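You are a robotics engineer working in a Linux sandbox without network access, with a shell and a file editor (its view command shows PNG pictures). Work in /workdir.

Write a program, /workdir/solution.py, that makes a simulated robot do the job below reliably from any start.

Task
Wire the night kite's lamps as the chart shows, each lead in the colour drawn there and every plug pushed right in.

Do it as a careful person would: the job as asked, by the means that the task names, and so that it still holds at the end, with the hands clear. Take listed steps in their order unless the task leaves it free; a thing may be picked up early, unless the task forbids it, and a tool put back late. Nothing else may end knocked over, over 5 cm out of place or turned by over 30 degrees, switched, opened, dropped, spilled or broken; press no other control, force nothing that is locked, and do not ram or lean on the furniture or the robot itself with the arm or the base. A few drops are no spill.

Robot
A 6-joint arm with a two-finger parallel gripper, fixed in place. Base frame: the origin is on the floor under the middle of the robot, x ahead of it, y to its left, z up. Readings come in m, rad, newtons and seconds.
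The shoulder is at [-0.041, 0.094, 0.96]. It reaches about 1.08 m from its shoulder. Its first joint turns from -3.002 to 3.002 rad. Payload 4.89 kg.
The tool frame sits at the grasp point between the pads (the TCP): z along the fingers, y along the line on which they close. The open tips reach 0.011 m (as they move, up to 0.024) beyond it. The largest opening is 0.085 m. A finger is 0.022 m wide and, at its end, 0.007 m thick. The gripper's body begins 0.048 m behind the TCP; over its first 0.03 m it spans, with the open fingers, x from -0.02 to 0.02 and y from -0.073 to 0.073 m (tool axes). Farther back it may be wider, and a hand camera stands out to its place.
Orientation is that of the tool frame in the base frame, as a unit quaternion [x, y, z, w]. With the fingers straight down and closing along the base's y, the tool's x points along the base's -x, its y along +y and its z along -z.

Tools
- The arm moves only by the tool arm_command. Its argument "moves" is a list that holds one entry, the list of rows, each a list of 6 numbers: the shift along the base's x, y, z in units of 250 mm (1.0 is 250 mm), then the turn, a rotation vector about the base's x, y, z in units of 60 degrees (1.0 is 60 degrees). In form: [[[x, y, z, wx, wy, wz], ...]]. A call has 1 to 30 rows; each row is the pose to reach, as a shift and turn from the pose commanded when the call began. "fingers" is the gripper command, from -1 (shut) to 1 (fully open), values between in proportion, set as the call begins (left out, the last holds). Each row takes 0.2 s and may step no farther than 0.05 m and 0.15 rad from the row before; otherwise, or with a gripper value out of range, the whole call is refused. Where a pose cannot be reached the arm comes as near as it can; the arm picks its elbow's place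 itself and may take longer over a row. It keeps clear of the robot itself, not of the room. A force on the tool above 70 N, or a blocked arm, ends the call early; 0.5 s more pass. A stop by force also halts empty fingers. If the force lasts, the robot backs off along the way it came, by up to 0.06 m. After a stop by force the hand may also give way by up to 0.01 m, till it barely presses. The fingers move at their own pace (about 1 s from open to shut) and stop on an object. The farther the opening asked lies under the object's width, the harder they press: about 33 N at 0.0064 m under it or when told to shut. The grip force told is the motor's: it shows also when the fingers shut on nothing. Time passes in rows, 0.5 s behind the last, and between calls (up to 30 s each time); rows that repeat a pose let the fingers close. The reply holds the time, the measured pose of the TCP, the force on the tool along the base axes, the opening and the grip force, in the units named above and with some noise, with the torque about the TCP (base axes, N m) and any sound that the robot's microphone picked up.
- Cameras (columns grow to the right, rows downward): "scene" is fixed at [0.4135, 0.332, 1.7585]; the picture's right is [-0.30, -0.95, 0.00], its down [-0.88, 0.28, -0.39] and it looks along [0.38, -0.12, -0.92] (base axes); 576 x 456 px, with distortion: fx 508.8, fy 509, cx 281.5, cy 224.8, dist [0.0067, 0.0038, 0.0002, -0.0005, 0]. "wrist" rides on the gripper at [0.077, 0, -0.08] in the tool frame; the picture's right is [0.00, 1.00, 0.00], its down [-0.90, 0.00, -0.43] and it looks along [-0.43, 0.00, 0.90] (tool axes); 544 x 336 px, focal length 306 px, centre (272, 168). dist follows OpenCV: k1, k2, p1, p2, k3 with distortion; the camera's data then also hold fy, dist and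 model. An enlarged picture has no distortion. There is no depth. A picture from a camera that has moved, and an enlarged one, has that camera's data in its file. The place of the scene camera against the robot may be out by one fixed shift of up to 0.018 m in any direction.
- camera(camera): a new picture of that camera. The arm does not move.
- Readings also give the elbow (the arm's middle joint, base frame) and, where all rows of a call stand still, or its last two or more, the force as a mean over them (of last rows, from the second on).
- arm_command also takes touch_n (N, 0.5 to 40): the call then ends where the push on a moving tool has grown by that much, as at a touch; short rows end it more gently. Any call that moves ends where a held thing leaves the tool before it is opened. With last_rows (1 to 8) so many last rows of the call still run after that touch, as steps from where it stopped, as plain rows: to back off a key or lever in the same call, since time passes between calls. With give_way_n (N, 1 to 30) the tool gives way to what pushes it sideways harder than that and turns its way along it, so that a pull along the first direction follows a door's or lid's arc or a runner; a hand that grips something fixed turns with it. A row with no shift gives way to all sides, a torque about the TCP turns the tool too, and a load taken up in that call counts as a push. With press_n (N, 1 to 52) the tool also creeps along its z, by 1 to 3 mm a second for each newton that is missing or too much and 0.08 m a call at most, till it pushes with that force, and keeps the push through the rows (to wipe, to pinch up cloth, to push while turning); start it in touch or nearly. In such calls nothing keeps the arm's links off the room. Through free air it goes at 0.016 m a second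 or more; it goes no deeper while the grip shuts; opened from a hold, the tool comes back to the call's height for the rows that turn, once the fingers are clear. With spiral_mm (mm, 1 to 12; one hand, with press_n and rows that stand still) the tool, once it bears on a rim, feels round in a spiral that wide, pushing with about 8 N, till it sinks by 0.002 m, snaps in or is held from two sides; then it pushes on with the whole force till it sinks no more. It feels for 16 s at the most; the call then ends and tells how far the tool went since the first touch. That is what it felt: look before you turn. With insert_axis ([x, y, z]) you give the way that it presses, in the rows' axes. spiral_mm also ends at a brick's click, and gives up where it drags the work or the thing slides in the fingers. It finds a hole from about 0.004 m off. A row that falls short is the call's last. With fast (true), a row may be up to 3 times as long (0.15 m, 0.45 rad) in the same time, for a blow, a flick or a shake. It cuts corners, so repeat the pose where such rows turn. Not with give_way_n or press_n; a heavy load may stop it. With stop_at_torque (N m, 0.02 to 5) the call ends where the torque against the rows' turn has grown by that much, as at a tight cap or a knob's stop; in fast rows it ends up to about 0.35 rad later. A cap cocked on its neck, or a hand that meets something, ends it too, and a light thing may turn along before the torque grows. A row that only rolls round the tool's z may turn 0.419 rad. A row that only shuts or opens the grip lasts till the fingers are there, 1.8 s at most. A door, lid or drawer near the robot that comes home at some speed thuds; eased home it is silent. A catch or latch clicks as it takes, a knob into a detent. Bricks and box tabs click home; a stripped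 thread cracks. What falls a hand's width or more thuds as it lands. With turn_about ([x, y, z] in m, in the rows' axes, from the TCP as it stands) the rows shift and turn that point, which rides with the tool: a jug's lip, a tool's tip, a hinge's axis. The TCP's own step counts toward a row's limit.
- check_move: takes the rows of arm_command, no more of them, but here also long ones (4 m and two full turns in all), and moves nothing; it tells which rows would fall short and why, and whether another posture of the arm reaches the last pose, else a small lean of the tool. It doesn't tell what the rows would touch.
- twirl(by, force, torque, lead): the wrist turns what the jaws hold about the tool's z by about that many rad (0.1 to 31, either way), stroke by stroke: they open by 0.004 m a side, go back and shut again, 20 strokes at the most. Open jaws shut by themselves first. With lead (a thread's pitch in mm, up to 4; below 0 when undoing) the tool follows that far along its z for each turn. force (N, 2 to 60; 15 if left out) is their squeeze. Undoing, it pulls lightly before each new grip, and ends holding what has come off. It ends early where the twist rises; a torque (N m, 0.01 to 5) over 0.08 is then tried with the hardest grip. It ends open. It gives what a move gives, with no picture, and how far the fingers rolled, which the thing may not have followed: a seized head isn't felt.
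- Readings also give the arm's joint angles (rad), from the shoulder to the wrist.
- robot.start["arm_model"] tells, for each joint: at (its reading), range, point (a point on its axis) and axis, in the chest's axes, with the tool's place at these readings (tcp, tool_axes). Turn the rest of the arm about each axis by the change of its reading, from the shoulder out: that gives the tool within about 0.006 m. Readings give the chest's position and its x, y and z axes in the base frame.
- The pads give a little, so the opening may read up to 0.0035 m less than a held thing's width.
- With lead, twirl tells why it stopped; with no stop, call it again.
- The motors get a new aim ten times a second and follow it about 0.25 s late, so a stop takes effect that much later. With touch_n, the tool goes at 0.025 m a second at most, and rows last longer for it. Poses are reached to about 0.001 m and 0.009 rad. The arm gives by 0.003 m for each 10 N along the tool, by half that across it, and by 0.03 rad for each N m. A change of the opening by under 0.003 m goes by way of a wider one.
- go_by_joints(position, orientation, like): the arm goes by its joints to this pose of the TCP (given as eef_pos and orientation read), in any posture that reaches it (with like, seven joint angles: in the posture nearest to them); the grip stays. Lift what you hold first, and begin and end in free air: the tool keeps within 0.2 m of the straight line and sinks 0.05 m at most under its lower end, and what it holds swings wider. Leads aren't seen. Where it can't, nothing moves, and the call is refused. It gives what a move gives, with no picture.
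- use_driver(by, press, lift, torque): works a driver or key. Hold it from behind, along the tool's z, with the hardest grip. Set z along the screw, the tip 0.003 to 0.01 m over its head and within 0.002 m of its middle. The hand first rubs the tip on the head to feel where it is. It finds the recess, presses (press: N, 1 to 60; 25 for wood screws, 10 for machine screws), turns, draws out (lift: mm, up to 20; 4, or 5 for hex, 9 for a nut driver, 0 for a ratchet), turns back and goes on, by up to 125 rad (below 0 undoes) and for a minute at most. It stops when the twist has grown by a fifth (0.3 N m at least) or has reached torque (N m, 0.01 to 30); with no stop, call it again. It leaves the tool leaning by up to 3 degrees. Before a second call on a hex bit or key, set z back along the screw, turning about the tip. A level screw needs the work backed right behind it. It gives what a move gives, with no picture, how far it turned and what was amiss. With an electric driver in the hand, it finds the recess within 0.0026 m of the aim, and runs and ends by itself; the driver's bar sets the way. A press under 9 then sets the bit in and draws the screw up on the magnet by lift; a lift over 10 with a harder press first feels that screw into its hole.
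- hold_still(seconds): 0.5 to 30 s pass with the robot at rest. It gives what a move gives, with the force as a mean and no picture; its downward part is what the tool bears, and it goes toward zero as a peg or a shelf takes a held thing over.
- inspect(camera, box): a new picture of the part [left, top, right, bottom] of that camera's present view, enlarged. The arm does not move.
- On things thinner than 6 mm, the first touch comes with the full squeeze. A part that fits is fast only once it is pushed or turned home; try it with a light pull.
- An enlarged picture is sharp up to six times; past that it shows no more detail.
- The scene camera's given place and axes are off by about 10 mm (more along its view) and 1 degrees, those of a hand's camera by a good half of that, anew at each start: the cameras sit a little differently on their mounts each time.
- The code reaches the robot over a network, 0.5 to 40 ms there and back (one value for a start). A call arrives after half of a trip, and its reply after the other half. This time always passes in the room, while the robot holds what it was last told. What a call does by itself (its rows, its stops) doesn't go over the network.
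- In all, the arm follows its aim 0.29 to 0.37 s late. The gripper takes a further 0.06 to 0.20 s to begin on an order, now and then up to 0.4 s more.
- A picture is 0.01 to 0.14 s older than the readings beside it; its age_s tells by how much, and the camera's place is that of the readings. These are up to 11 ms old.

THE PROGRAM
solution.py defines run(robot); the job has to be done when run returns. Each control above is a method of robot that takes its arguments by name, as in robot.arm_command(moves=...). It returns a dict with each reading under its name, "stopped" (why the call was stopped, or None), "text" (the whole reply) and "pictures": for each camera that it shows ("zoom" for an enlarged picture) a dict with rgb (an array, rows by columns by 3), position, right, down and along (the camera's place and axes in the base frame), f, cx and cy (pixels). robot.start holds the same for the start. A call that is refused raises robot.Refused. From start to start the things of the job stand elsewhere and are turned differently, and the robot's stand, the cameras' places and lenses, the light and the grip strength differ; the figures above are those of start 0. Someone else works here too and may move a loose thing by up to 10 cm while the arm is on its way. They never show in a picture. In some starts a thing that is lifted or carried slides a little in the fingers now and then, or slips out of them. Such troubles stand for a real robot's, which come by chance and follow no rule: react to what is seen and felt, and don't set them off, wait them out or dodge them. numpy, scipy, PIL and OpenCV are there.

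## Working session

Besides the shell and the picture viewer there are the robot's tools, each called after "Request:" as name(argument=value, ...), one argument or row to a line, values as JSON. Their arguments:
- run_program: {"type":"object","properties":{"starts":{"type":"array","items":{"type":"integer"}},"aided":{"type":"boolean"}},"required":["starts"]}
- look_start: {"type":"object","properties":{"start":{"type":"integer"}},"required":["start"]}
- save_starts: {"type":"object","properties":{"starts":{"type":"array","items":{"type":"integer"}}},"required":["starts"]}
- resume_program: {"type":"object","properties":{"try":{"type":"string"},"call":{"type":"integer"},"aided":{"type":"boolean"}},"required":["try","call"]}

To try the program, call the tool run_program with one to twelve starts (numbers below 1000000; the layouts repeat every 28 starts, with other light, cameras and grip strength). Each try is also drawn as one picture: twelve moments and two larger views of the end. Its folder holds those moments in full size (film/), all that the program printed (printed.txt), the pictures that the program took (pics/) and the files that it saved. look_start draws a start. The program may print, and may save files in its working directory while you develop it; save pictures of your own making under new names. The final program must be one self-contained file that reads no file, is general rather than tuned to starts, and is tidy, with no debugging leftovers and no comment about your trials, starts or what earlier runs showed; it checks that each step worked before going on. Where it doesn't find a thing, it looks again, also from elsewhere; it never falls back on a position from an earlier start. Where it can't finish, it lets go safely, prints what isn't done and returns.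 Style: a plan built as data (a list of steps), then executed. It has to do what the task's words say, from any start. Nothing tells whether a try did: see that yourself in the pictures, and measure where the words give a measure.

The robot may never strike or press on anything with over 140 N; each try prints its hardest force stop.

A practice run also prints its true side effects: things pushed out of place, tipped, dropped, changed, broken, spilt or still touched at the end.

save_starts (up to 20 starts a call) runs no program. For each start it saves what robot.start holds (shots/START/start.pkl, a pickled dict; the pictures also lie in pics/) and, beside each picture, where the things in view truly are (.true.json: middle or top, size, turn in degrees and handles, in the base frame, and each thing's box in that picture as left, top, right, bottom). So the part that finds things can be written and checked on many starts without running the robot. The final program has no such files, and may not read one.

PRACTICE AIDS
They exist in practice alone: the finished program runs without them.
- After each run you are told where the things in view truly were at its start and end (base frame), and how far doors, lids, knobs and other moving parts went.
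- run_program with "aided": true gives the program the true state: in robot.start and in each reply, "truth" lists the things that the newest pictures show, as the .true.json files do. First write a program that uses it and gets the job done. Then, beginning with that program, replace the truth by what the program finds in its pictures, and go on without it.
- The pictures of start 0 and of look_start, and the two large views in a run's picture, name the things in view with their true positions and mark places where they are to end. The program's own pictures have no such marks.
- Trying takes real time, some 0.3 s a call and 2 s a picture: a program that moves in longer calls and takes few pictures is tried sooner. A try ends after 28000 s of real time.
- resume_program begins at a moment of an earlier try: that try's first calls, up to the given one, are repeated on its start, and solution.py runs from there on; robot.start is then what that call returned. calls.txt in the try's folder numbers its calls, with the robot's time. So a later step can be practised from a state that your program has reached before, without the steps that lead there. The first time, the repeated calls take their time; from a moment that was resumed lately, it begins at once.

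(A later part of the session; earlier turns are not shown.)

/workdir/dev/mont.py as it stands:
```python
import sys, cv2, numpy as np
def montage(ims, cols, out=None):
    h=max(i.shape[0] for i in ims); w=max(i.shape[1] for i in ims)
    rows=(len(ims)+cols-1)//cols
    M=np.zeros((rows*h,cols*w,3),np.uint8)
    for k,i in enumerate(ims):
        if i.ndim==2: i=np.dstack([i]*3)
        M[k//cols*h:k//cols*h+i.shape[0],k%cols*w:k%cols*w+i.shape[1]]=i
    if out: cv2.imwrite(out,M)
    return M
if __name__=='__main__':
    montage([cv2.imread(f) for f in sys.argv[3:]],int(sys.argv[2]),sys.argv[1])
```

```bash
cd /workdir; cat parts/60_worker.py | tail -n +421; cat parts/70_plan.py
```

```text
                 for yaw, cost in seat_costs(obstacles, self.held, world.seated(socket, self.held.colour)).items()}
        _, yaw, rows = finish(obstacles, world, anchor, socket, self.arm.aim, self.held, costs)
        self.way_back = rows[::-1] + self.way_back
        self.move(rows + rows[-1:], touch_n=TUG)
        self.push_home(socket, yaw)
        world.arches.add((anchor, socket))
        del world.trailing[anchor], self.mishaps[anchor]
        self.let_go()

    def mend(self, socket, rise):
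        """Pushes a proud plug again; if that hasn't helped, a cable may lie under it, and it is put in anew."""
        self.mishaps[socket, "proud"] += 1
        anchor = self.world.other_end(socket)
        if anchor and self.mishaps[socket, "proud"] > 1:
            self.draw_out(socket, rise)
            self.swing_home(self.world.obstacles(), anchor, socket)
        else:
            self.push_down(socket, self.grasp_standing(socket, rise))
            self.let_go()

    # ------------------------------------------------------------ the steps of the plan

    def wire(self, colour, *ends):
        """Wires one lead, from whatever state it is in."""
        world = self.world
        anchor = next((end for end in ends if end in world.plugged), None)
        if anchor is None:
            self.take_loose_lead(colour)
            self.plug_first_end(ends)
        elif self.mishaps[anchor] >= 3:
            self.take_lead_back(anchor)
            self.plug_first_end(ends)
        if not self.arm.heard_pop:
            anchor, socket = sorted(ends, key=lambda end: end not in world.plugged)
            self.plug_second_end(colour, anchor, socket)
            self.check(socket)

    def check(self, socket):
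        """Makes sure that a plug is right in: mends it if it stands proud, and notes if it is gone."""
        while (rise := self.look_at_seat(socket) or 0.0) < np.inf:
            if rise < PROUD or self.mishaps[socket, "proud"] >= 3:
                self.rises[socket] = rise
                return
            self.mend(socket, rise)
        self.world.note_pulled_out(socket)

    def check_all(self):
        for socket in [socket for socket in SOCKETS if socket in self.world.plugged]:
            self.check(socket)
        self.arm.heard_pop = False

    def park(self):
        """Takes the hand well away from the kite."""
        self.view_from_afar(self.world.kite.origin, 0.55, range(10, 50, 5), self.world.kite.yaw)

    def is_parked(self):
        return self.arm.pose[0][2] > self.world.kite.table + 0.25

    def recover(self):
        """Puts down what is in the fingers and takes the hand clear."""
        holds = self.held and self.arm.opening > ON_CABLE[0]
        try:
            if holds and self.anchor:
                self.put_back()
            elif holds:
                self.put_aside()
            elif self.anchor:
                self.world.trailing[self.anchor].centre[:2] = self.arm.aim[0][:2]
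        except Trouble:
            self.lower()
        finally:
            self.let_go(max(self.arm.opening + 0.008, RELEASE_OPENING))

    def lower(self):
        """Takes a lead that is still in the fingers straight down, till the hand is just over what is beneath."""
        if self.held and self.arm.opening > ON_CABLE[0]:
            obstacles, opening = self.world.obstacles(), self.arm.opening + 0.008
            below = (shifted(self.arm.aim, -drop * UP) for drop in np.arange(0, 0.6, 0.01))
            rows = list(takewhile(lambda pose: np.isfinite(obstacles.cost(pose, opening)), below))
            self.arm.follow(rows[:-1], touch_n=6)

    def put_back(self):
        """Takes a tethered plug back to where it was picked up."""
        nearest = np.argmin([np.linalg.norm(position - self.arm.aim[0]) for position, _ in self.way_back[:-1]])
        rows = [shifted(row, 0.004 * UP) for row in self.way_back[nearest:]]
        self.arm.follow(rows_along(straight(self.arm.aim, rows[0]), 0.2) + rows[1:])


# ---------------------------------------------------------------- the plan

ATTEMPTS_IN_A_ROW, ATTEMPTS = 3, 12
AT_ONCE, IN_TURN, AT_THE_END = range(3)


@dataclass
class Step:
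    title: str
    action: Callable
    is_done: Callable
    when: Callable
    attempts: int = 0


def make_plan(worker, leads):
    """The hub is filled from left to right, so that the hand can lean over the sockets that are still free."""
    world = worker.world

    def wiring(colour, *ends):
        return Step(f"the {colour} lead from {ends[0]} to {ends[1]}", lambda: worker.wire(colour, *ends),
                    is_done=lambda: all(end in world.plugged for end in ends),
                    when=lambda: AT_ONCE if any(end in world.plugged for end in ends) else IN_TURN)

    def place_in_line(lead):
        return min((abs(SOCKETS[end][0]), -SOCKETS[end][1]) for end in lead[1:])

    return [Step("the check after a plug was heard to pop", worker.check_all,
                 is_done=lambda: not worker.arm.heard_pop, when=lambda: AT_ONCE),
            *[wiring(*lead) for lead in sorted(leads, key=place_in_line)],
            Step("the check that every plug is right in", worker.check_all,
                 is_done=lambda: worker.rises.keys() >= world.plugged.keys(), when=lambda: AT_THE_END),
            Step("taking the hand clear", worker.park, is_done=worker.is_parked, when=lambda: AT_THE_END)]


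def attempt(title, action):
    try:
        action()
    except Exception as trouble:
        print(f"Trouble with {title}: {trouble}")
        return False
    return True


def execute(plan, worker):
    """Takes the first open step, urgent ones before others; one that keeps failing waits for the others."""
    while open_steps := [step for step in plan if not step.is_done() and step.attempts < ATTEMPTS]:
        step = min(open_steps, key=lambda step: (step.when(), step.attempts // ATTEMPTS_IN_A_ROW))
        step.attempts += 1
        if not attempt(step.title, step.action):
            attempt("putting things down", worker.recover)


def run(robot):
    worker = Worker(robot)
    try:
        worker.find_kite()
        plan = make_plan(worker, worker.study_chart())
    except Trouble as trouble:
        print(f"No lead is wired: {trouble}")
        return
    execute(plan, worker)
    undone = [step.title for step in plan if not step.is_done()]
    undone += [f"the plug in {socket} stands {rise * 1000:.1f} mm proud"
               for socket, rise in worker.rises.items() if rise > PROUD]
    print("Not done: " + "; ".join(undone) if undone else "All leads are wired as the chart shows.")
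```

```bash
cd /workdir; cp solution.py parts_old/final_v5.py; mkdir -p parts_old/v040; cp parts/*.py parts_old/v040/; head -40 solution.py; python3 dev/verify.py 039 | tail -20
```

```text
"""Wire the night kite's lamps as its chart shows."""
import time
from collections import Counter, defaultdict
from contextlib import suppress
from dataclasses import dataclass
from functools import lru_cache
from itertools import product, takewhile
from statistics import median_low
from typing import Callable

import cv2
import numpy as np
from scipy import ndimage
from scipy.optimize import least_squares
from scipy.spatial.transform import Rotation
from scipy.special import expit

UP = np.array([0.0, 0.0, 1.0])


class Trouble(Exception):
    """A step did not work out."""


def unit(v):
    v = np.asarray(v, float)
    return v / max(np.linalg.norm(v), 1e-12)


def rot_x(a):
    return np.array([[1, 0, 0], [0, np.cos(a), -np.sin(a)], [0, np.sin(a), np.cos(a)]])


def rot_y(a):
    return np.array([[np.cos(a), 0, np.sin(a)], [0, 1, 0], [-np.sin(a), 0, np.cos(a)]])


def rot_z(a):
    return np.array([[np.cos(a), -np.sin(a), 0], [np.sin(a), np.cos(a), 0], [0, 0, 1]])
```

Request:
run_program(
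  starts=[196,197,198,199,200,201,202,203,204,205,206,207],
)

```text
start 196: the program ran to its end; ended at 978 s after 353 calls; force stops 0; side effects: none; picture: runs/040_start196/film.png
truly, at the start (base frame, m): red lead middle [0.894, 0.061, 0.742]; red plug middle [0.875, 0.13, 0.746], turned 138.0 degrees; red plug middle [0.917, 0.129, 0.746], turned 75.0 degrees; yellow lead middle [0.754, 0.607, 0.742]; yellow plug middle [0.769, 0.544, 0.746], turned 19.0 degrees; yellow plug middle [0.81, 0.551, 0.746], turned -178.0 degrees; white lead middle [0.739, -0.027, 0.742]; white plug middle [0.686, 0.032, 0.746], turned -169.0 degrees; white plug middle [0.724, 0.05, 0.746], turned 67.0 degrees; white lead middle [0.858, 0.628, 0.742]; white plug middle [0.883, 0.553, 0.746], turned 73.0 degrees; white plug middle [0.918, 0.576, 0.746], turned -162.0 degrees; green lead middle [0.819, 0.006, 0.742]; green plug middle [0.81, 0.072, 0.746], turned 150.0 degrees; green plug middle [0.851, 0.064, 0.746], turned 14.0 degrees; green lead middle [0.745, 0.717, 0.742]
truly, at the end (base frame, m): red lead middle [0.751, 0.361, 0.834]; red plug middle [0.781, 0.378, 0.775], turned 9.0 degrees; red plug middle [0.701, 0.33, 0.775], turned -40.0 degrees; yellow lead middle [0.815, 0.343, 0.813]; yellow plug middle [0.869, 0.341, 0.775], turned -98.0 degrees; yellow plug middle [0.781, 0.282, 0.775], turned -46.0 degrees; white lead middle [0.761, 0.394, 0.784]; white plug middle [0.724, 0.404, 0.775], turned -28.0 degrees; white plug middle [0.781, 0.346, 0.775], turned 68.0 degrees; white lead middle [0.761, 0.321, 0.812]; white plug middle [0.781, 0.314, 0.775], turned -134.0 degrees; white plug middle [0.724, 0.256, 0.775], turned -84.0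 degrees; green lead middle [0.736, 0.476, 0.822]; green plug middle [0.724, 0.456, 0.775], turned -17.0 degrees; green plug middle [0.695, 0.502, 0.775], turned -94.0 degrees; green lead middle [0.704, 0.19, 0.796]
All leads are wired as the chart shows.

start 197: the program ran to its end; ended at 998 s after 348 calls; force stops 0; side effects: none; picture: runs/040_start197/film.png
truly, at the start (base frame, m): red lead middle [0.612, 0.109, 0.742]; red plug middle [0.59, 0.177, 0.746], turned 141.0 degrees; red plug middle [0.632, 0.178, 0.746], turned 77.0 degrees; yellow lead middle [0.473, 0.793, 0.742]; yellow plug middle [0.485, 0.717, 0.746], turned 40.0 degrees; yellow plug middle [0.523, 0.735, 0.746], turned -174.0 degrees; white lead middle [0.493, -0.056, 0.742]; white plug middle [0.481, 0.022, 0.746], turned 157.0 degrees; white plug middle [0.523, 0.017, 0.746], turned 33.0 degrees; white lead middle [0.719, 0.746, 0.742]; white plug middle [0.732, 0.668, 0.746], turned 65.0 degrees; white plug middle [0.77, 0.686, 0.746], turned -170.0 degrees; green lead middle [0.567, -0.023, 0.742]; green plug middle [0.561, 0.044, 0.746], turned 147.0 degrees; green plug middle [0.601, 0.034, 0.746], turned 11.0 degrees; green lead middle [0.594, 0.738, 0.742]
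truly, at the end (base frame, m): red lead middle [0.549, 0.422, 0.792]; red plug middle [0.581, 0.428, 0.775], turned 38.0 degrees; red plug middle [0.501, 0.38, 0.775], turned -38.0 degrees; yellow lead middle [0.639, 0.342, 0.794]; yellow plug middle [0.669, 0.391, 0.775], turned 86.0 degrees; yellow plug middle [0.581, 0.332, 0.775], turned -43.0 degrees; white lead middle [0.553, 0.44, 0.79]; white plug middle [0.524, 0.454, 0.775], turned -43.0 degrees; white plug middle [0.581, 0.396, 0.775], turned 69.0 degrees; white lead middle [0.546, 0.372, 0.823]; white plug middle [0.524, 0.306, 0.775], turned -134.0 degrees; white plug middle [0.581, 0.364, 0.775], turned -108.0 degrees; green lead middle [0.536, 0.526, 0.821]; green plug middle [0.524, 0.506, 0.775], turned -20.0 degrees; green plug middle [0.495, 0.552, 0.775], turned -94.0 degrees; green lead middle [0.492, 0.238, 0.809]
All leads are wired as the chart shows.

start 198: the program ran to its end; ended at 1065 s after 381 calls; force stops 0; side effects: none; picture: runs/040_start198/film.png
truly, at the start (base frame, m): red lead middle [0.788, 0.024, 0.742]; red plug middle [0.746, 0.082, 0.746], turned 158.0 degrees; red plug middle [0.786, 0.096, 0.746], turned 109.0 degrees; yellow lead middle [0.63, 0.607, 0.742]; yellow plug middle [0.582, 0.552, 0.746], turned -22.0 degrees; yellow plug middle [0.617, 0.53, 0.746], turned 138.0 degrees; white lead middle [0.537, -0.056, 0.742]; white plug middle [0.522, 0.021, 0.746], turned 161.0 degrees; white plug middle [0.563, 0.018, 0.746], turned 37.0 degrees; white lead middle [0.788, 0.645, 0.742]; white plug middle [0.781, 0.567, 0.746], turned 50.0 degrees; white plug middle [0.822, 0.574, 0.746], turned 175.0 degrees; green lead middle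 [0.664, -0.079, 0.742]; green plug middle [0.658, -0.013, 0.746], turned 147.0 degrees; green plug middle [0.699, -0.022, 0.746], turned 11.0 degrees; green lead middle [0.714, 0.682, 0.742]
truly, at the end (base frame, m): red lead middle [0.599, 0.378, 0.812]; red plug middle [0.631, 0.378, 0.776], turned 26.0 degrees; red plug middle [0.551, 0.33, 0.775], turned -39.0 degrees; yellow lead middle [0.655, 0.332, 0.817]; yellow plug middle [0.631, 0.282, 0.775], turned -106.0 degrees; yellow plug middle [0.719, 0.341, 0.775], turned 97.0 degrees; white lead middle [0.632, 0.396, 0.817]; white plug middle [0.631, 0.346, 0.775], turned 69.0 degrees; white plug middle [0.574, 0.404, 0.775], turned -98.0 degrees; white lead middle [0.595, 0.324, 0.816]; white plug middle [0.574, 0.256, 0.775], turned -124.0 degrees; white plug middle [0.631, 0.314, 0.775], turned -118.0 degrees; green lead middle [0.588, 0.476, 0.818]; green plug middle [0.574, 0.456, 0.775], turned -21.0 degrees; green plug middle [0.545, 0.502, 0.775], turned -86.0 degrees; green lead middle [0.542, 0.189, 0.81]
All leads are wired as the chart shows.

start 199: the program ran to its end; ended at 1039 s after 374 calls; force stops 0; side effects: none; picture: runs/040_start199/film.png
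truly, at the start (base frame, m): red lead middle [0.761, 0.08, 0.742]; red plug middle [0.718, 0.138, 0.746], turned 160.0 degrees; red plug middle [0.757, 0.152, 0.746], turned 110.0 degrees; yellow lead middle [0.732, 0.615, 0.742]; yellow plug middle [0.675, 0.563, 0.746], turned -17.0 degrees; yellow plug middle [0.711, 0.541, 0.746], turned 129.0 degrees; white lead middle [0.546, -0.072, 0.742]; white plug middle [0.554, 0.006, 0.746], turned 144.0 degrees; white plug middle [0.593, -0.009, 0.746], turned 20.0 degrees; white lead middle [0.794, 0.687, 0.742]; white plug middle [0.787, 0.608, 0.746], turned 50.0 degrees; white plug middle [0.829, 0.616, 0.746], turned 175.0 degrees; green lead middle [0.706, -0.017, 0.742]; green plug middle [0.662, 0.033, 0.746], turned -177.0 degrees; green plug middle [0.701, 0.05, 0.746], turned 47.0 degrees; green lead middle [0.689, 0.744, 0.742]
truly, at the end (base frame, m): red lead middle [0.649, 0.336, 0.805]; red plug middle [0.601, 0.33, 0.775], turned -107.0 degrees; red plug middle [0.681, 0.378, 0.775], turned 21.0 degrees; yellow lead middle [0.731, 0.295, 0.79]; yellow plug middle [0.769, 0.341, 0.775], turned 96.0 degrees; yellow plug middle [0.681, 0.282, 0.775], turned 2.0 degrees; white lead middle [0.662, 0.389, 0.79]; white plug middle [0.624, 0.404, 0.775], turned -34.0 degrees; white plug middle [0.681, 0.346, 0.775], turned 70.0 degrees; white lead middle [0.647, 0.317, 0.82]; white plug middle [0.624, 0.256, 0.775], turned 159.0 degrees; white plug middle [0.681, 0.314, 0.775], turned -116.0 degrees; green lead middle [0.605, 0.477, 0.834]; green plug middle [0.595, 0.503, 0.775], turned 78.0 degrees; green plug middle [0.624, 0.456, 0.775], turned -9.0 degrees; green lead middle [0.592, 0.189, 0.81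]
All leads are wired as the chart shows.

start 200: the program ran to its end; ended at 859 s after 312 calls; force stops 0; side effects: none; picture: runs/040_start200/film.png
truly, at the start (base frame, m): red lead middle [0.85, -0.195, 0.742]; red plug middle [0.8, -0.143, 0.746], turned -161.0 degrees; red plug middle [0.838, -0.125, 0.746], turned 54.0 degrees; yellow lead middle [0.64, 0.591, 0.742]; yellow plug middle [0.618, 0.518, 0.746], turned 14.0 degrees; yellow plug middle [0.66, 0.518, 0.746], turned 160.0 degrees; white lead middle [0.641, -0.092, 0.742]; white plug middle [0.604, -0.021, 0.746], turned 180.0 degrees; white plug middle [0.646, -0.014, 0.746], turned 161.0 degrees; white lead middle [0.823, 0.506, 0.742]; white plug middle [0.833, 0.428, 0.746], turned 75.0 degrees; white plug middle [0.872, 0.444, 0.746], turned -174.0 degrees; green lead middle [0.774, -0.116, 0.742]; green plug middle [0.756, -0.054, 0.746], turned 172.0 degrees; green plug middle [0.798, -0.051, 0.746], turned 18.0 degrees; green lead middle [0.854, 0.579, 0.742]
truly, at the end (base frame, m): red lead middle [0.704, 0.237, 0.811]; red plug middle [0.731, 0.277, 0.776], turned 49.0 degrees; red plug middle [0.65, 0.23, 0.776], turned -27.0 degrees; yellow lead middle [0.787, 0.193, 0.791]; yellow plug middle [0.819, 0.24, 0.776], turned 83.0 degrees; yellow plug middle [0.731, 0.182, 0.775], turned -49.0 degrees; white lead middle [0.686, 0.256, 0.796]; white plug middle [0.674, 0.304, 0.775], turned -33.0 degrees; white plug middle [0.73, 0.246, 0.775], turned 59.0 degrees; white lead middle [0.704, 0.219, 0.819]; white plug middle [0.731, 0.214, 0.775], turned -98.0 degrees; white plug middle [0.674, 0.156, 0.775], turned -97.0 degrees; green lead middle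 [0.674, 0.367, 0.83]; green plug middle [0.674, 0.356, 0.775], turned -21.0 degrees; green plug middle [0.645, 0.402, 0.775], turned -92.0 degrees; green lead middle [0.683, 0.085, 0.826]
All leads are wired as the chart shows.

start 201: the program ran to its end; ended at 910 s after 327 calls; force stops 0; side effects: none; picture: runs/040_start201/film.png
truly, at the start (base frame, m): red lead middle [0.746, -0.224, 0.742]; red plug middle [0.721, -0.156, 0.746], turned 171.0 degrees; red plug middle [0.763, -0.154, 0.746], turned 80.0 degrees; yellow lead middle [0.598, 0.487, 0.742]; yellow plug middle [0.575, 0.414, 0.746], turned 13.0 degrees; yellow plug middle [0.617, 0.413, 0.746], turned 159.0 degrees; white lead middle [0.579, -0.17, 0.742]; white plug middle [0.525, -0.112, 0.746], turned -168.0 degrees; white plug middle [0.563, -0.092, 0.746], turned 68.0 degrees; white lead middle [0.873, 0.525, 0.742]; white plug middle [0.829, 0.459, 0.746], turned 21.0 degrees; white plug middle [0.868, 0.446, 0.746], turned 146.0 degrees; green lead middle [0.703, -0.118, 0.742]; green plug middle [0.699, -0.052, 0.746], turned 155.0 degrees; green plug middle [0.74, -0.061, 0.746], turned 5.0 degrees; green lead middle [0.729, 0.497, 0.742]
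truly, at the end (base frame, m): red lead middle [0.599, 0.215, 0.833]; red plug middle [0.631, 0.228, 0.775], turned 18.0 degrees; red plug middle [0.551, 0.18, 0.775], turned -36.0 degrees; yellow lead middle [0.657, 0.183, 0.819]; yellow plug middle [0.631, 0.132, 0.775], turned -120.0 degrees; yellow plug middle [0.719, 0.191, 0.775], turned 92.0 degrees; white lead middle [0.609, 0.244, 0.784]; white plug middle [0.574, 0.255, 0.775], turned -37.0 degrees; white plug middle [0.631, 0.196, 0.775], turned 70.0 degrees; white lead middle [0.597, 0.172, 0.821]; white plug middle [0.574, 0.106, 0.775], turned -146.0 degrees; white plug middle [0.631, 0.164, 0.775], turned -105.0 degrees; green lead middle [0.585, 0.327, 0.818]; green plug middle [0.574, 0.306, 0.775], turned -21.0 degrees; green plug middle [0.545, 0.352, 0.775], turned -126.0 degrees; green lead middle [0.583, 0.036, 0.825]
All leads are wired as the chart shows.

start 202: the program ran to its end; ended at 934 s after 335 calls; force stops 0; side effects: none; picture: runs/040_start202/film.png
truly, at the start (base frame, m): red lead middle [0.948, -0.071, 0.742]; red plug middle [0.908, -0.012, 0.746], turned 157.0 degrees; red plug middle [0.948, 0.001, 0.746], turned 107.0 degrees; yellow lead middle [0.575, 0.606, 0.742]; yellow plug middle [0.595, 0.532, 0.746], turned 46.0 degrees; yellow plug middle [0.631, 0.554, 0.746], turned -168.0 degrees; white lead middle [0.73, -0.019, 0.742]; white plug middle [0.683, 0.044, 0.746], turned -173.0 degrees; white plug middle [0.722, 0.059, 0.746], turned 61.0 degrees; white lead middle [0.798, 0.675, 0.742]; white plug middle [0.795, 0.596, 0.746], turned 50.0 degrees; white plug middle [0.836, 0.606, 0.746], turned 179.0 degrees; green lead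 middle [0.784, 0.015, 0.742]; green plug middle [0.785, 0.081, 0.746], turned 140.0 degrees; green plug middle [0.825, 0.067, 0.746], turned 5.0 degrees; green lead middle [0.762, 0.555, 0.742]
truly, at the end (base frame, m): red lead middle [0.642, 0.33, 0.803]; red plug middle [0.681, 0.328, 0.776], turned 60.0 degrees; red plug middle [0.601, 0.28, 0.775], turned -42.0 degrees; yellow lead middle [0.702, 0.261, 0.808]; yellow plug middle [0.681, 0.232, 0.775], turned -120.0 degrees; yellow plug middle [0.769, 0.291, 0.775], turned 90.0 degrees; white lead middle [0.682, 0.349, 0.806]; white plug middle [0.681, 0.297, 0.776], turned 62.0 degrees; white plug middle [0.624, 0.354, 0.775], turned -101.0 degrees; white lead middle [0.649, 0.267, 0.799]; white plug middle [0.681, 0.264, 0.775], turned -89.0 degrees; white plug middle [0.624, 0.206, 0.775], turned -75.0 degrees; green lead middle [0.638, 0.43, 0.815]; green plug middle [0.625, 0.406, 0.775], turned -17.0 degrees; green plug middle [0.595, 0.452, 0.775], turned -116.0 degrees; green lead middle [0.631, 0.133, 0.828]
All leads are wired as the chart shows.

start 203: the program ran to its end; ended at 1131 s after 421 calls; force stops 0; side effects: none; picture: runs/040_start203/film.png
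truly, at the start (base frame, m): red lead middle [0.739, -0.058, 0.742]; red plug middle [0.711, 0.009, 0.746], turned 146.0 degrees; red plug middle [0.752, 0.013, 0.746], turned 82.0 degrees; yellow lead middle [0.651, 0.614, 0.744]; yellow plug middle [0.596, 0.561, 0.746], turned -30.0 degrees; yellow plug middle [0.632, 0.541, 0.746], turned -31.0 degrees; white lead middle [0.684, -0.175, 0.742]; white plug middle [0.634, -0.114, 0.746], turned -172.0 degrees; white plug middle [0.673, -0.097, 0.746], turned 64.0 degrees; white lead middle [0.706, 0.51, 0.742]; white plug middle [0.706, 0.431, 0.746], turned 78.0 degrees; white plug middle [0.747, 0.442, 0.746], turned 174.0 degrees; green lead middle [0.824, -0.161, 0.742]; green plug middle [0.771, -0.121, 0.746], turned -165.0 degrees; green plug middle [0.805, -0.097, 0.746], turned 60.0 degrees; green lead middle [0.699, 0.637, 0.743]
truly, at the end (base frame, m): red lead middle [0.699, 0.236, 0.805]; red plug middle [0.651, 0.23, 0.775], turned -123.0 degrees; red plug middle [0.731, 0.278, 0.775], turned 30.0 degrees; yellow lead middle [0.755, 0.233, 0.814]; yellow plug middle [0.731, 0.182, 0.775], turned -117.0 degrees; yellow plug middle [0.819, 0.241, 0.775], turned 81.0 degrees; white lead middle [0.711, 0.294, 0.784]; white plug middle [0.674, 0.304, 0.775], turned -22.0 degrees; white plug middle [0.731, 0.246, 0.775], turned 70.0 degrees; white lead middle [0.702, 0.222, 0.812]; white plug middle [0.731, 0.214, 0.775], turned -99.0 degrees; white plug middle [0.674, 0.156, 0.775], turned -96.0 degrees; green lead middle [0.687, 0.381, 0.814]; green plug middle [0.674, 0.356, 0.775], turned -7.0 degrees; green plug middle [0.645, 0.402, 0.775], turned -125.0 degrees; green lead middle [0.647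, 0.068, 0.797]
Trouble with the green lead from right OUT to right tip IN: the grasp missed: the fingers shut to 0.1 mm
Trouble with the green lead from right OUT to right tip IN: the grasp missed: the fingers shut to 1.4 mm
Trouble with the green lead from right OUT to right tip IN: the grasp missed: the fingers shut to 1.7 mm
All leads are wired as the chart shows.

start 204: the program ran to its end; ended at 843 s after 309 calls; force stops 0; side effects: none; picture: runs/040_start204/film.png
truly, at the start (base frame, m): red lead middle [0.591, -0.126, 0.742]; red plug middle [0.58, -0.055, 0.746], turned 132.0 degrees; red plug middle [0.621, -0.061, 0.746], turned 82.0 degrees; yellow lead middle [0.46, 0.53, 0.742]; yellow plug middle [0.441, 0.456, 0.746], turned 17.0 degrees; yellow plug middle [0.483, 0.457, 0.746], turned 163.0 degrees; white lead middle [0.52, -0.19, 0.742]; white plug middle [0.488, -0.118, 0.746], turned 174.0 degrees; white plug middle [0.529, -0.112, 0.746], turned 50.0 degrees; white lead middle [0.753, 0.528, 0.742]; white plug middle [0.735, 0.451, 0.746], turned 42.0 degrees; white plug middle [0.777, 0.453, 0.746], turned 167.0 degrees; green lead middle [0.688, -0.126, 0.742]; green plug middle [0.661, -0.065, 0.746], turned 166.0 degrees; green plug middle [0.703, -0.061, 0.746], turned 30.0 degrees; green lead middle [0.559, 0.548, 0.742]
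truly, at the end (base frame, m): red lead middle [0.545, 0.225, 0.827]; red plug middle [0.581, 0.228, 0.775], turned 48.0 degrees; red plug middle [0.501, 0.18, 0.775], turned -32.0 degrees; yellow lead middle [0.606, 0.183, 0.815]; yellow plug middle [0.581, 0.132, 0.775], turned -116.0 degrees; yellow plug middle [0.669, 0.191, 0.775], turned 90.0 degrees; white lead middle [0.561, 0.244, 0.784]; white plug middle [0.524, 0.254, 0.775], turned -34.0 degrees; white plug middle [0.581, 0.196, 0.775], turned 70.0 degrees; white lead middle [0.557, 0.17, 0.807]; white plug middle [0.581, 0.164, 0.775], turned -105.0 degrees; white plug middle [0.524, 0.106, 0.775], turned -93.0 degrees; green lead middle [0.496, 0.325, 0.828]; green plug middle [0.495, 0.353, 0.776], turned 106.0 degrees; green plug middle [0.524, 0.306, 0.775], turned -20.0 degrees; green lead middle [0.534, 0.031, 0.82]
All leads are wired as the chart shows.

start 205: the program ran to its end; ended at 1029 s after 363 calls; force stops 0; side effects: none; picture: runs/040_start205/film.png
truly, at the start (base frame, m): red lead middle [0.67, -0.015, 0.744]; red plug middle [0.616, 0.034, 0.746], turned 33.0 degrees; red plug middle [0.655, 0.055, 0.747], turned 12.0 degrees; yellow lead middle [0.527, 0.686, 0.742]; yellow plug middle [0.505, 0.612, 0.746], turned 15.0 degrees; yellow plug middle [0.547, 0.612, 0.746], turned 161.0 degrees; white lead middle [0.518, -0.072, 0.742]; white plug middle [0.505, 0.006, 0.746], turned 159.0 degrees; white plug middle [0.547, 0.001, 0.746], turned 35.0 degrees; white lead middle [0.83, 0.616, 0.742]; white plug middle [0.769, 0.566, 0.746], turned 4.0 degrees; white plug middle [0.803, 0.542, 0.746], turned 129.0 degrees; green lead middle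 [0.693, 0.011, 0.742]; green plug middle [0.706, 0.077, 0.746], turned 119.0 degrees; green plug middle [0.742, 0.056, 0.746], turned -1.0 degrees; green lead middle [0.7, 0.654, 0.742]
truly, at the end (base frame, m): red lead middle [0.598, 0.284, 0.806]; red plug middle [0.551, 0.28, 0.775], turned -128.0 degrees; red plug middle [0.631, 0.328, 0.775], turned 58.0 degrees; yellow lead middle [0.67, 0.293, 0.805]; yellow plug middle [0.719, 0.291, 0.775], turned -90.0 degrees; yellow plug middle [0.631, 0.232, 0.775], turned -61.0 degrees; white lead middle [0.611, 0.344, 0.785]; white plug middle [0.574, 0.354, 0.775], turned -41.0 degrees; white plug middle [0.631, 0.296, 0.775], turned 70.0 degrees; white lead middle [0.594, 0.258, 0.817]; white plug middle [0.631, 0.264, 0.775], turned -91.0 degrees; white plug middle [0.574, 0.206, 0.775], turned -158.0 degrees; green lead middle [0.584, 0.425, 0.824]; green plug middle [0.574, 0.406, 0.775], turned -20.0 degrees; green plug middle [0.545, 0.452, 0.775], turned -93.0 degrees; green lead middle [0.584, 0.134, 0.826]
All leads are wired as the chart shows.

start 206: the program ran to its end; ended at 845 s after 320 calls; force stops 0; side effects: none; picture: runs/040_start206/film.png
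truly, at the start (base frame, m): red lead middle [0.833, -0.02, 0.742]; red plug middle [0.792, 0.039, 0.746], turned 158.0 degrees; red plug middle [0.832, 0.052, 0.746], turned 108.0 degrees; yellow lead middle [0.635, 0.556, 0.742]; yellow plug middle [0.601, 0.488, 0.746], turned 4.0 degrees; yellow plug middle [0.642, 0.48, 0.746], turned 150.0 degrees; white lead middle [0.581, -0.199, 0.742]; white plug middle [0.602, -0.123, 0.746], turned 133.0 degrees; white plug middle [0.638, -0.145, 0.746], turned 9.0 degrees; white lead middle [0.748, 0.501, 0.742]; white plug middle [0.702, 0.436, 0.746], turned 17.0 degrees; white plug middle [0.741, 0.422, 0.746], turned 145.0 degrees; green lead middle [0.626, -0.049, 0.742]; green plug middle [0.631, 0.018, 0.746], turned 138.0 degrees; green plug middle [0.67, 0.002, 0.746], turned 2.0 degrees; green lead middle [0.804, 0.482, 0.742]
truly, at the end (base frame, m): red lead middle [0.646, 0.228, 0.796]; red plug middle [0.601, 0.23, 0.775], turned 79.0 degrees; red plug middle [0.681, 0.278, 0.775], turned -121.0 degrees; yellow lead middle [0.738, 0.193, 0.792]; yellow plug middle [0.769, 0.241, 0.775], turned 90.0 degrees; yellow plug middle [0.681, 0.182, 0.775], turned -41.0 degrees; white lead middle [0.682, 0.295, 0.801]; white plug middle [0.681, 0.246, 0.775], turned 68.0 degrees; white plug middle [0.624, 0.304, 0.775], turned -95.0 degrees; white lead middle [0.658, 0.217, 0.814]; white plug middle [0.681, 0.214, 0.775], turned -121.0 degrees; white plug middle [0.624, 0.156, 0.775], turned -99.0 degrees; green lead middle [0.605, 0.375, 0.833]; green plug middle [0.595, 0.402, 0.775], turned 76.0 degrees; green plug middle [0.624, 0.356, 0.775], turned -21.0 degrees; green lead middle [0.632, 0.084,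 0.826]
All leads are wired as the chart shows.

start 207: the program ran to its end; ended at 906 s after 328 calls; force stops 0; side effects: none; picture: runs/040_start207/film.png
truly, at the start (base frame, m): red lead middle [0.764, -0.126, 0.742]; red plug middle [0.767, -0.054, 0.746], turned 120.0 degrees; red plug middle [0.807, -0.068, 0.746], turned 70.0 degrees; yellow lead middle [0.568, 0.624, 0.742]; yellow plug middle [0.519, 0.565, 0.746], turned -8.0 degrees; yellow plug middle [0.558, 0.549, 0.746], turned 138.0 degrees; white lead middle [0.621, -0.076, 0.742]; white plug middle [0.574, -0.016, 0.746], turned -161.0 degrees; white plug middle [0.611, 0.005, 0.746], turned 48.0 degrees; white lead middle [0.685, 0.496, 0.742]; white plug middle [0.685, 0.418, 0.746], turned 52.0 degrees; white plug middle [0.725, 0.428, 0.746], turned -180.0 degrees; green lead middle [0.695, -0.177, 0.742]; green plug middle [0.652, -0.127, 0.746], turned -165.0 degrees; green plug middle [0.69, -0.111, 0.746], turned 45.0 degrees; green lead middle [0.724, 0.622, 0.742]
truly, at the end (base frame, m): red lead middle [0.593, 0.273, 0.83]; red plug middle [0.631, 0.278, 0.775], turned 49.0 degrees; red plug middle [0.55, 0.23, 0.776], turned -29.0 degrees; yellow lead middle [0.688, 0.193, 0.793]; yellow plug middle [0.719, 0.241, 0.775], turned 87.0 degrees; yellow plug middle [0.631, 0.182, 0.775], turned -43.0 degrees; white lead middle [0.608, 0.293, 0.784]; white plug middle [0.574, 0.304, 0.775], turned -35.0 degrees; white plug middle [0.631, 0.246, 0.775], turned 69.0 degrees; white lead middle [0.603, 0.221, 0.815]; white plug middle [0.631, 0.214, 0.775], turned -100.0 degrees; white plug middle [0.574, 0.156, 0.775], turned -84.0 degrees; green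 lead middle [0.547, 0.373, 0.828]; green plug middle [0.545, 0.402, 0.775], turned 113.0 degrees; green plug middle [0.574, 0.356, 0.775], turned -22.0 degrees; green lead middle [0.547, 0.094, 0.819]
All leads are wired as the chart shows.
```

```bash
cd /workdir; cat dev/verify.py; cp v/a.png v/039a.png; cp v/b.png v/039b.png; python3 dev/verify.py 040 | tail; ls -la v/a.png v/b.png
```

```text
import sys,glob,os,cv2,json,numpy as np
sys.path.insert(0,'/workdir/dev')
from mont import montage
# end picture of each run (from film.png, wrist view) -> v/a.png ; last looks at the four green sockets -> v/b.png
ends=[];close=[]
OFF={'LO':(-.057,.126),'LT':(-.086,.172),'RO':(-.057,-.126),'RT':(-.086,-.172)}
KITE=json.load(open('/workdir/dev/kitexy.json'))
for run in sorted(glob.glob(f'/workdir/runs/{sys.argv[1]}_start*')):
    s=int(run.split('start')[1]); k=np.array(KITE[str(s%28)])
    fs=sorted(glob.glob(run+'/pics/*zoom.json'),key=lambda f:-int(os.path.basename(f).split('_')[0]))
    ps=[(f,json.load(open(f))) for f in fs[:70]]
    for name,o in OFF.items():
        spot=np.r_[k+o,.7675]
        for f,p in ps:
            l=np.array([p['right'],p['down'],p['along']])@(spot-p['position']); px=l[:2]/l[2]*p['f']+[p['cx'],p['cy']]
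            if np.abs(px-[272,168]).max()<95 and l[2]<.36:
                im=cv2.imread(f[:-4]+'png'); im=cv2.getRectSubPix(im,(200,220),(float(px[0]),float(px[1])+25)); im=cv2.resize(im[::-1,::-1].copy(),(165,180),interpolation=cv2.INTER_AREA); break
        else: im=np.zeros((180,165,3),np.uint8)
        cv2.putText(im,f'{s} {name}',(2,13),0,.45,(255,0,255),1); close.append(im)
    im=cv2.imread(sorted(glob.glob(run+'/film/*'))[-1]); h,w=im.shape[:2]
    p=json.load(open(run+'/pics/000_scene.json')); l=np.array([p['right'],p['down'],p['along']])@(np.r_[k+[-.02,0],.77]-p['position']); px=(l[:2]/l[2]*p['f']+[p['cx'],p['cy']])
    H,W=cv2.imread(run+'/pics/000_scene.png').shape[:2]; sc=h/H; px=px*sc+[(w-W*sc)/2,0]; r=int(.26*p['f']/l[2]*sc)
    im=cv2.resize(cv2.getRectSubPix(im,(2*r,2*r),tuple(map(float,px))),(335,335),interpolation=cv2.INTER_CUBIC); cv2.putText(im,str(s),(2,15),0,.55,(255,0,255),2); ends.append(im)
montage(ends,4,'/workdir/v/a.png'); montage(close,8,'/workdir/v/b.png')
-rw-r--r-- 1 agent agent 1629628 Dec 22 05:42 v/a.png
-rw-r--r-- 1 agent agent 1911961 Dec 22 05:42 v/b.png
```

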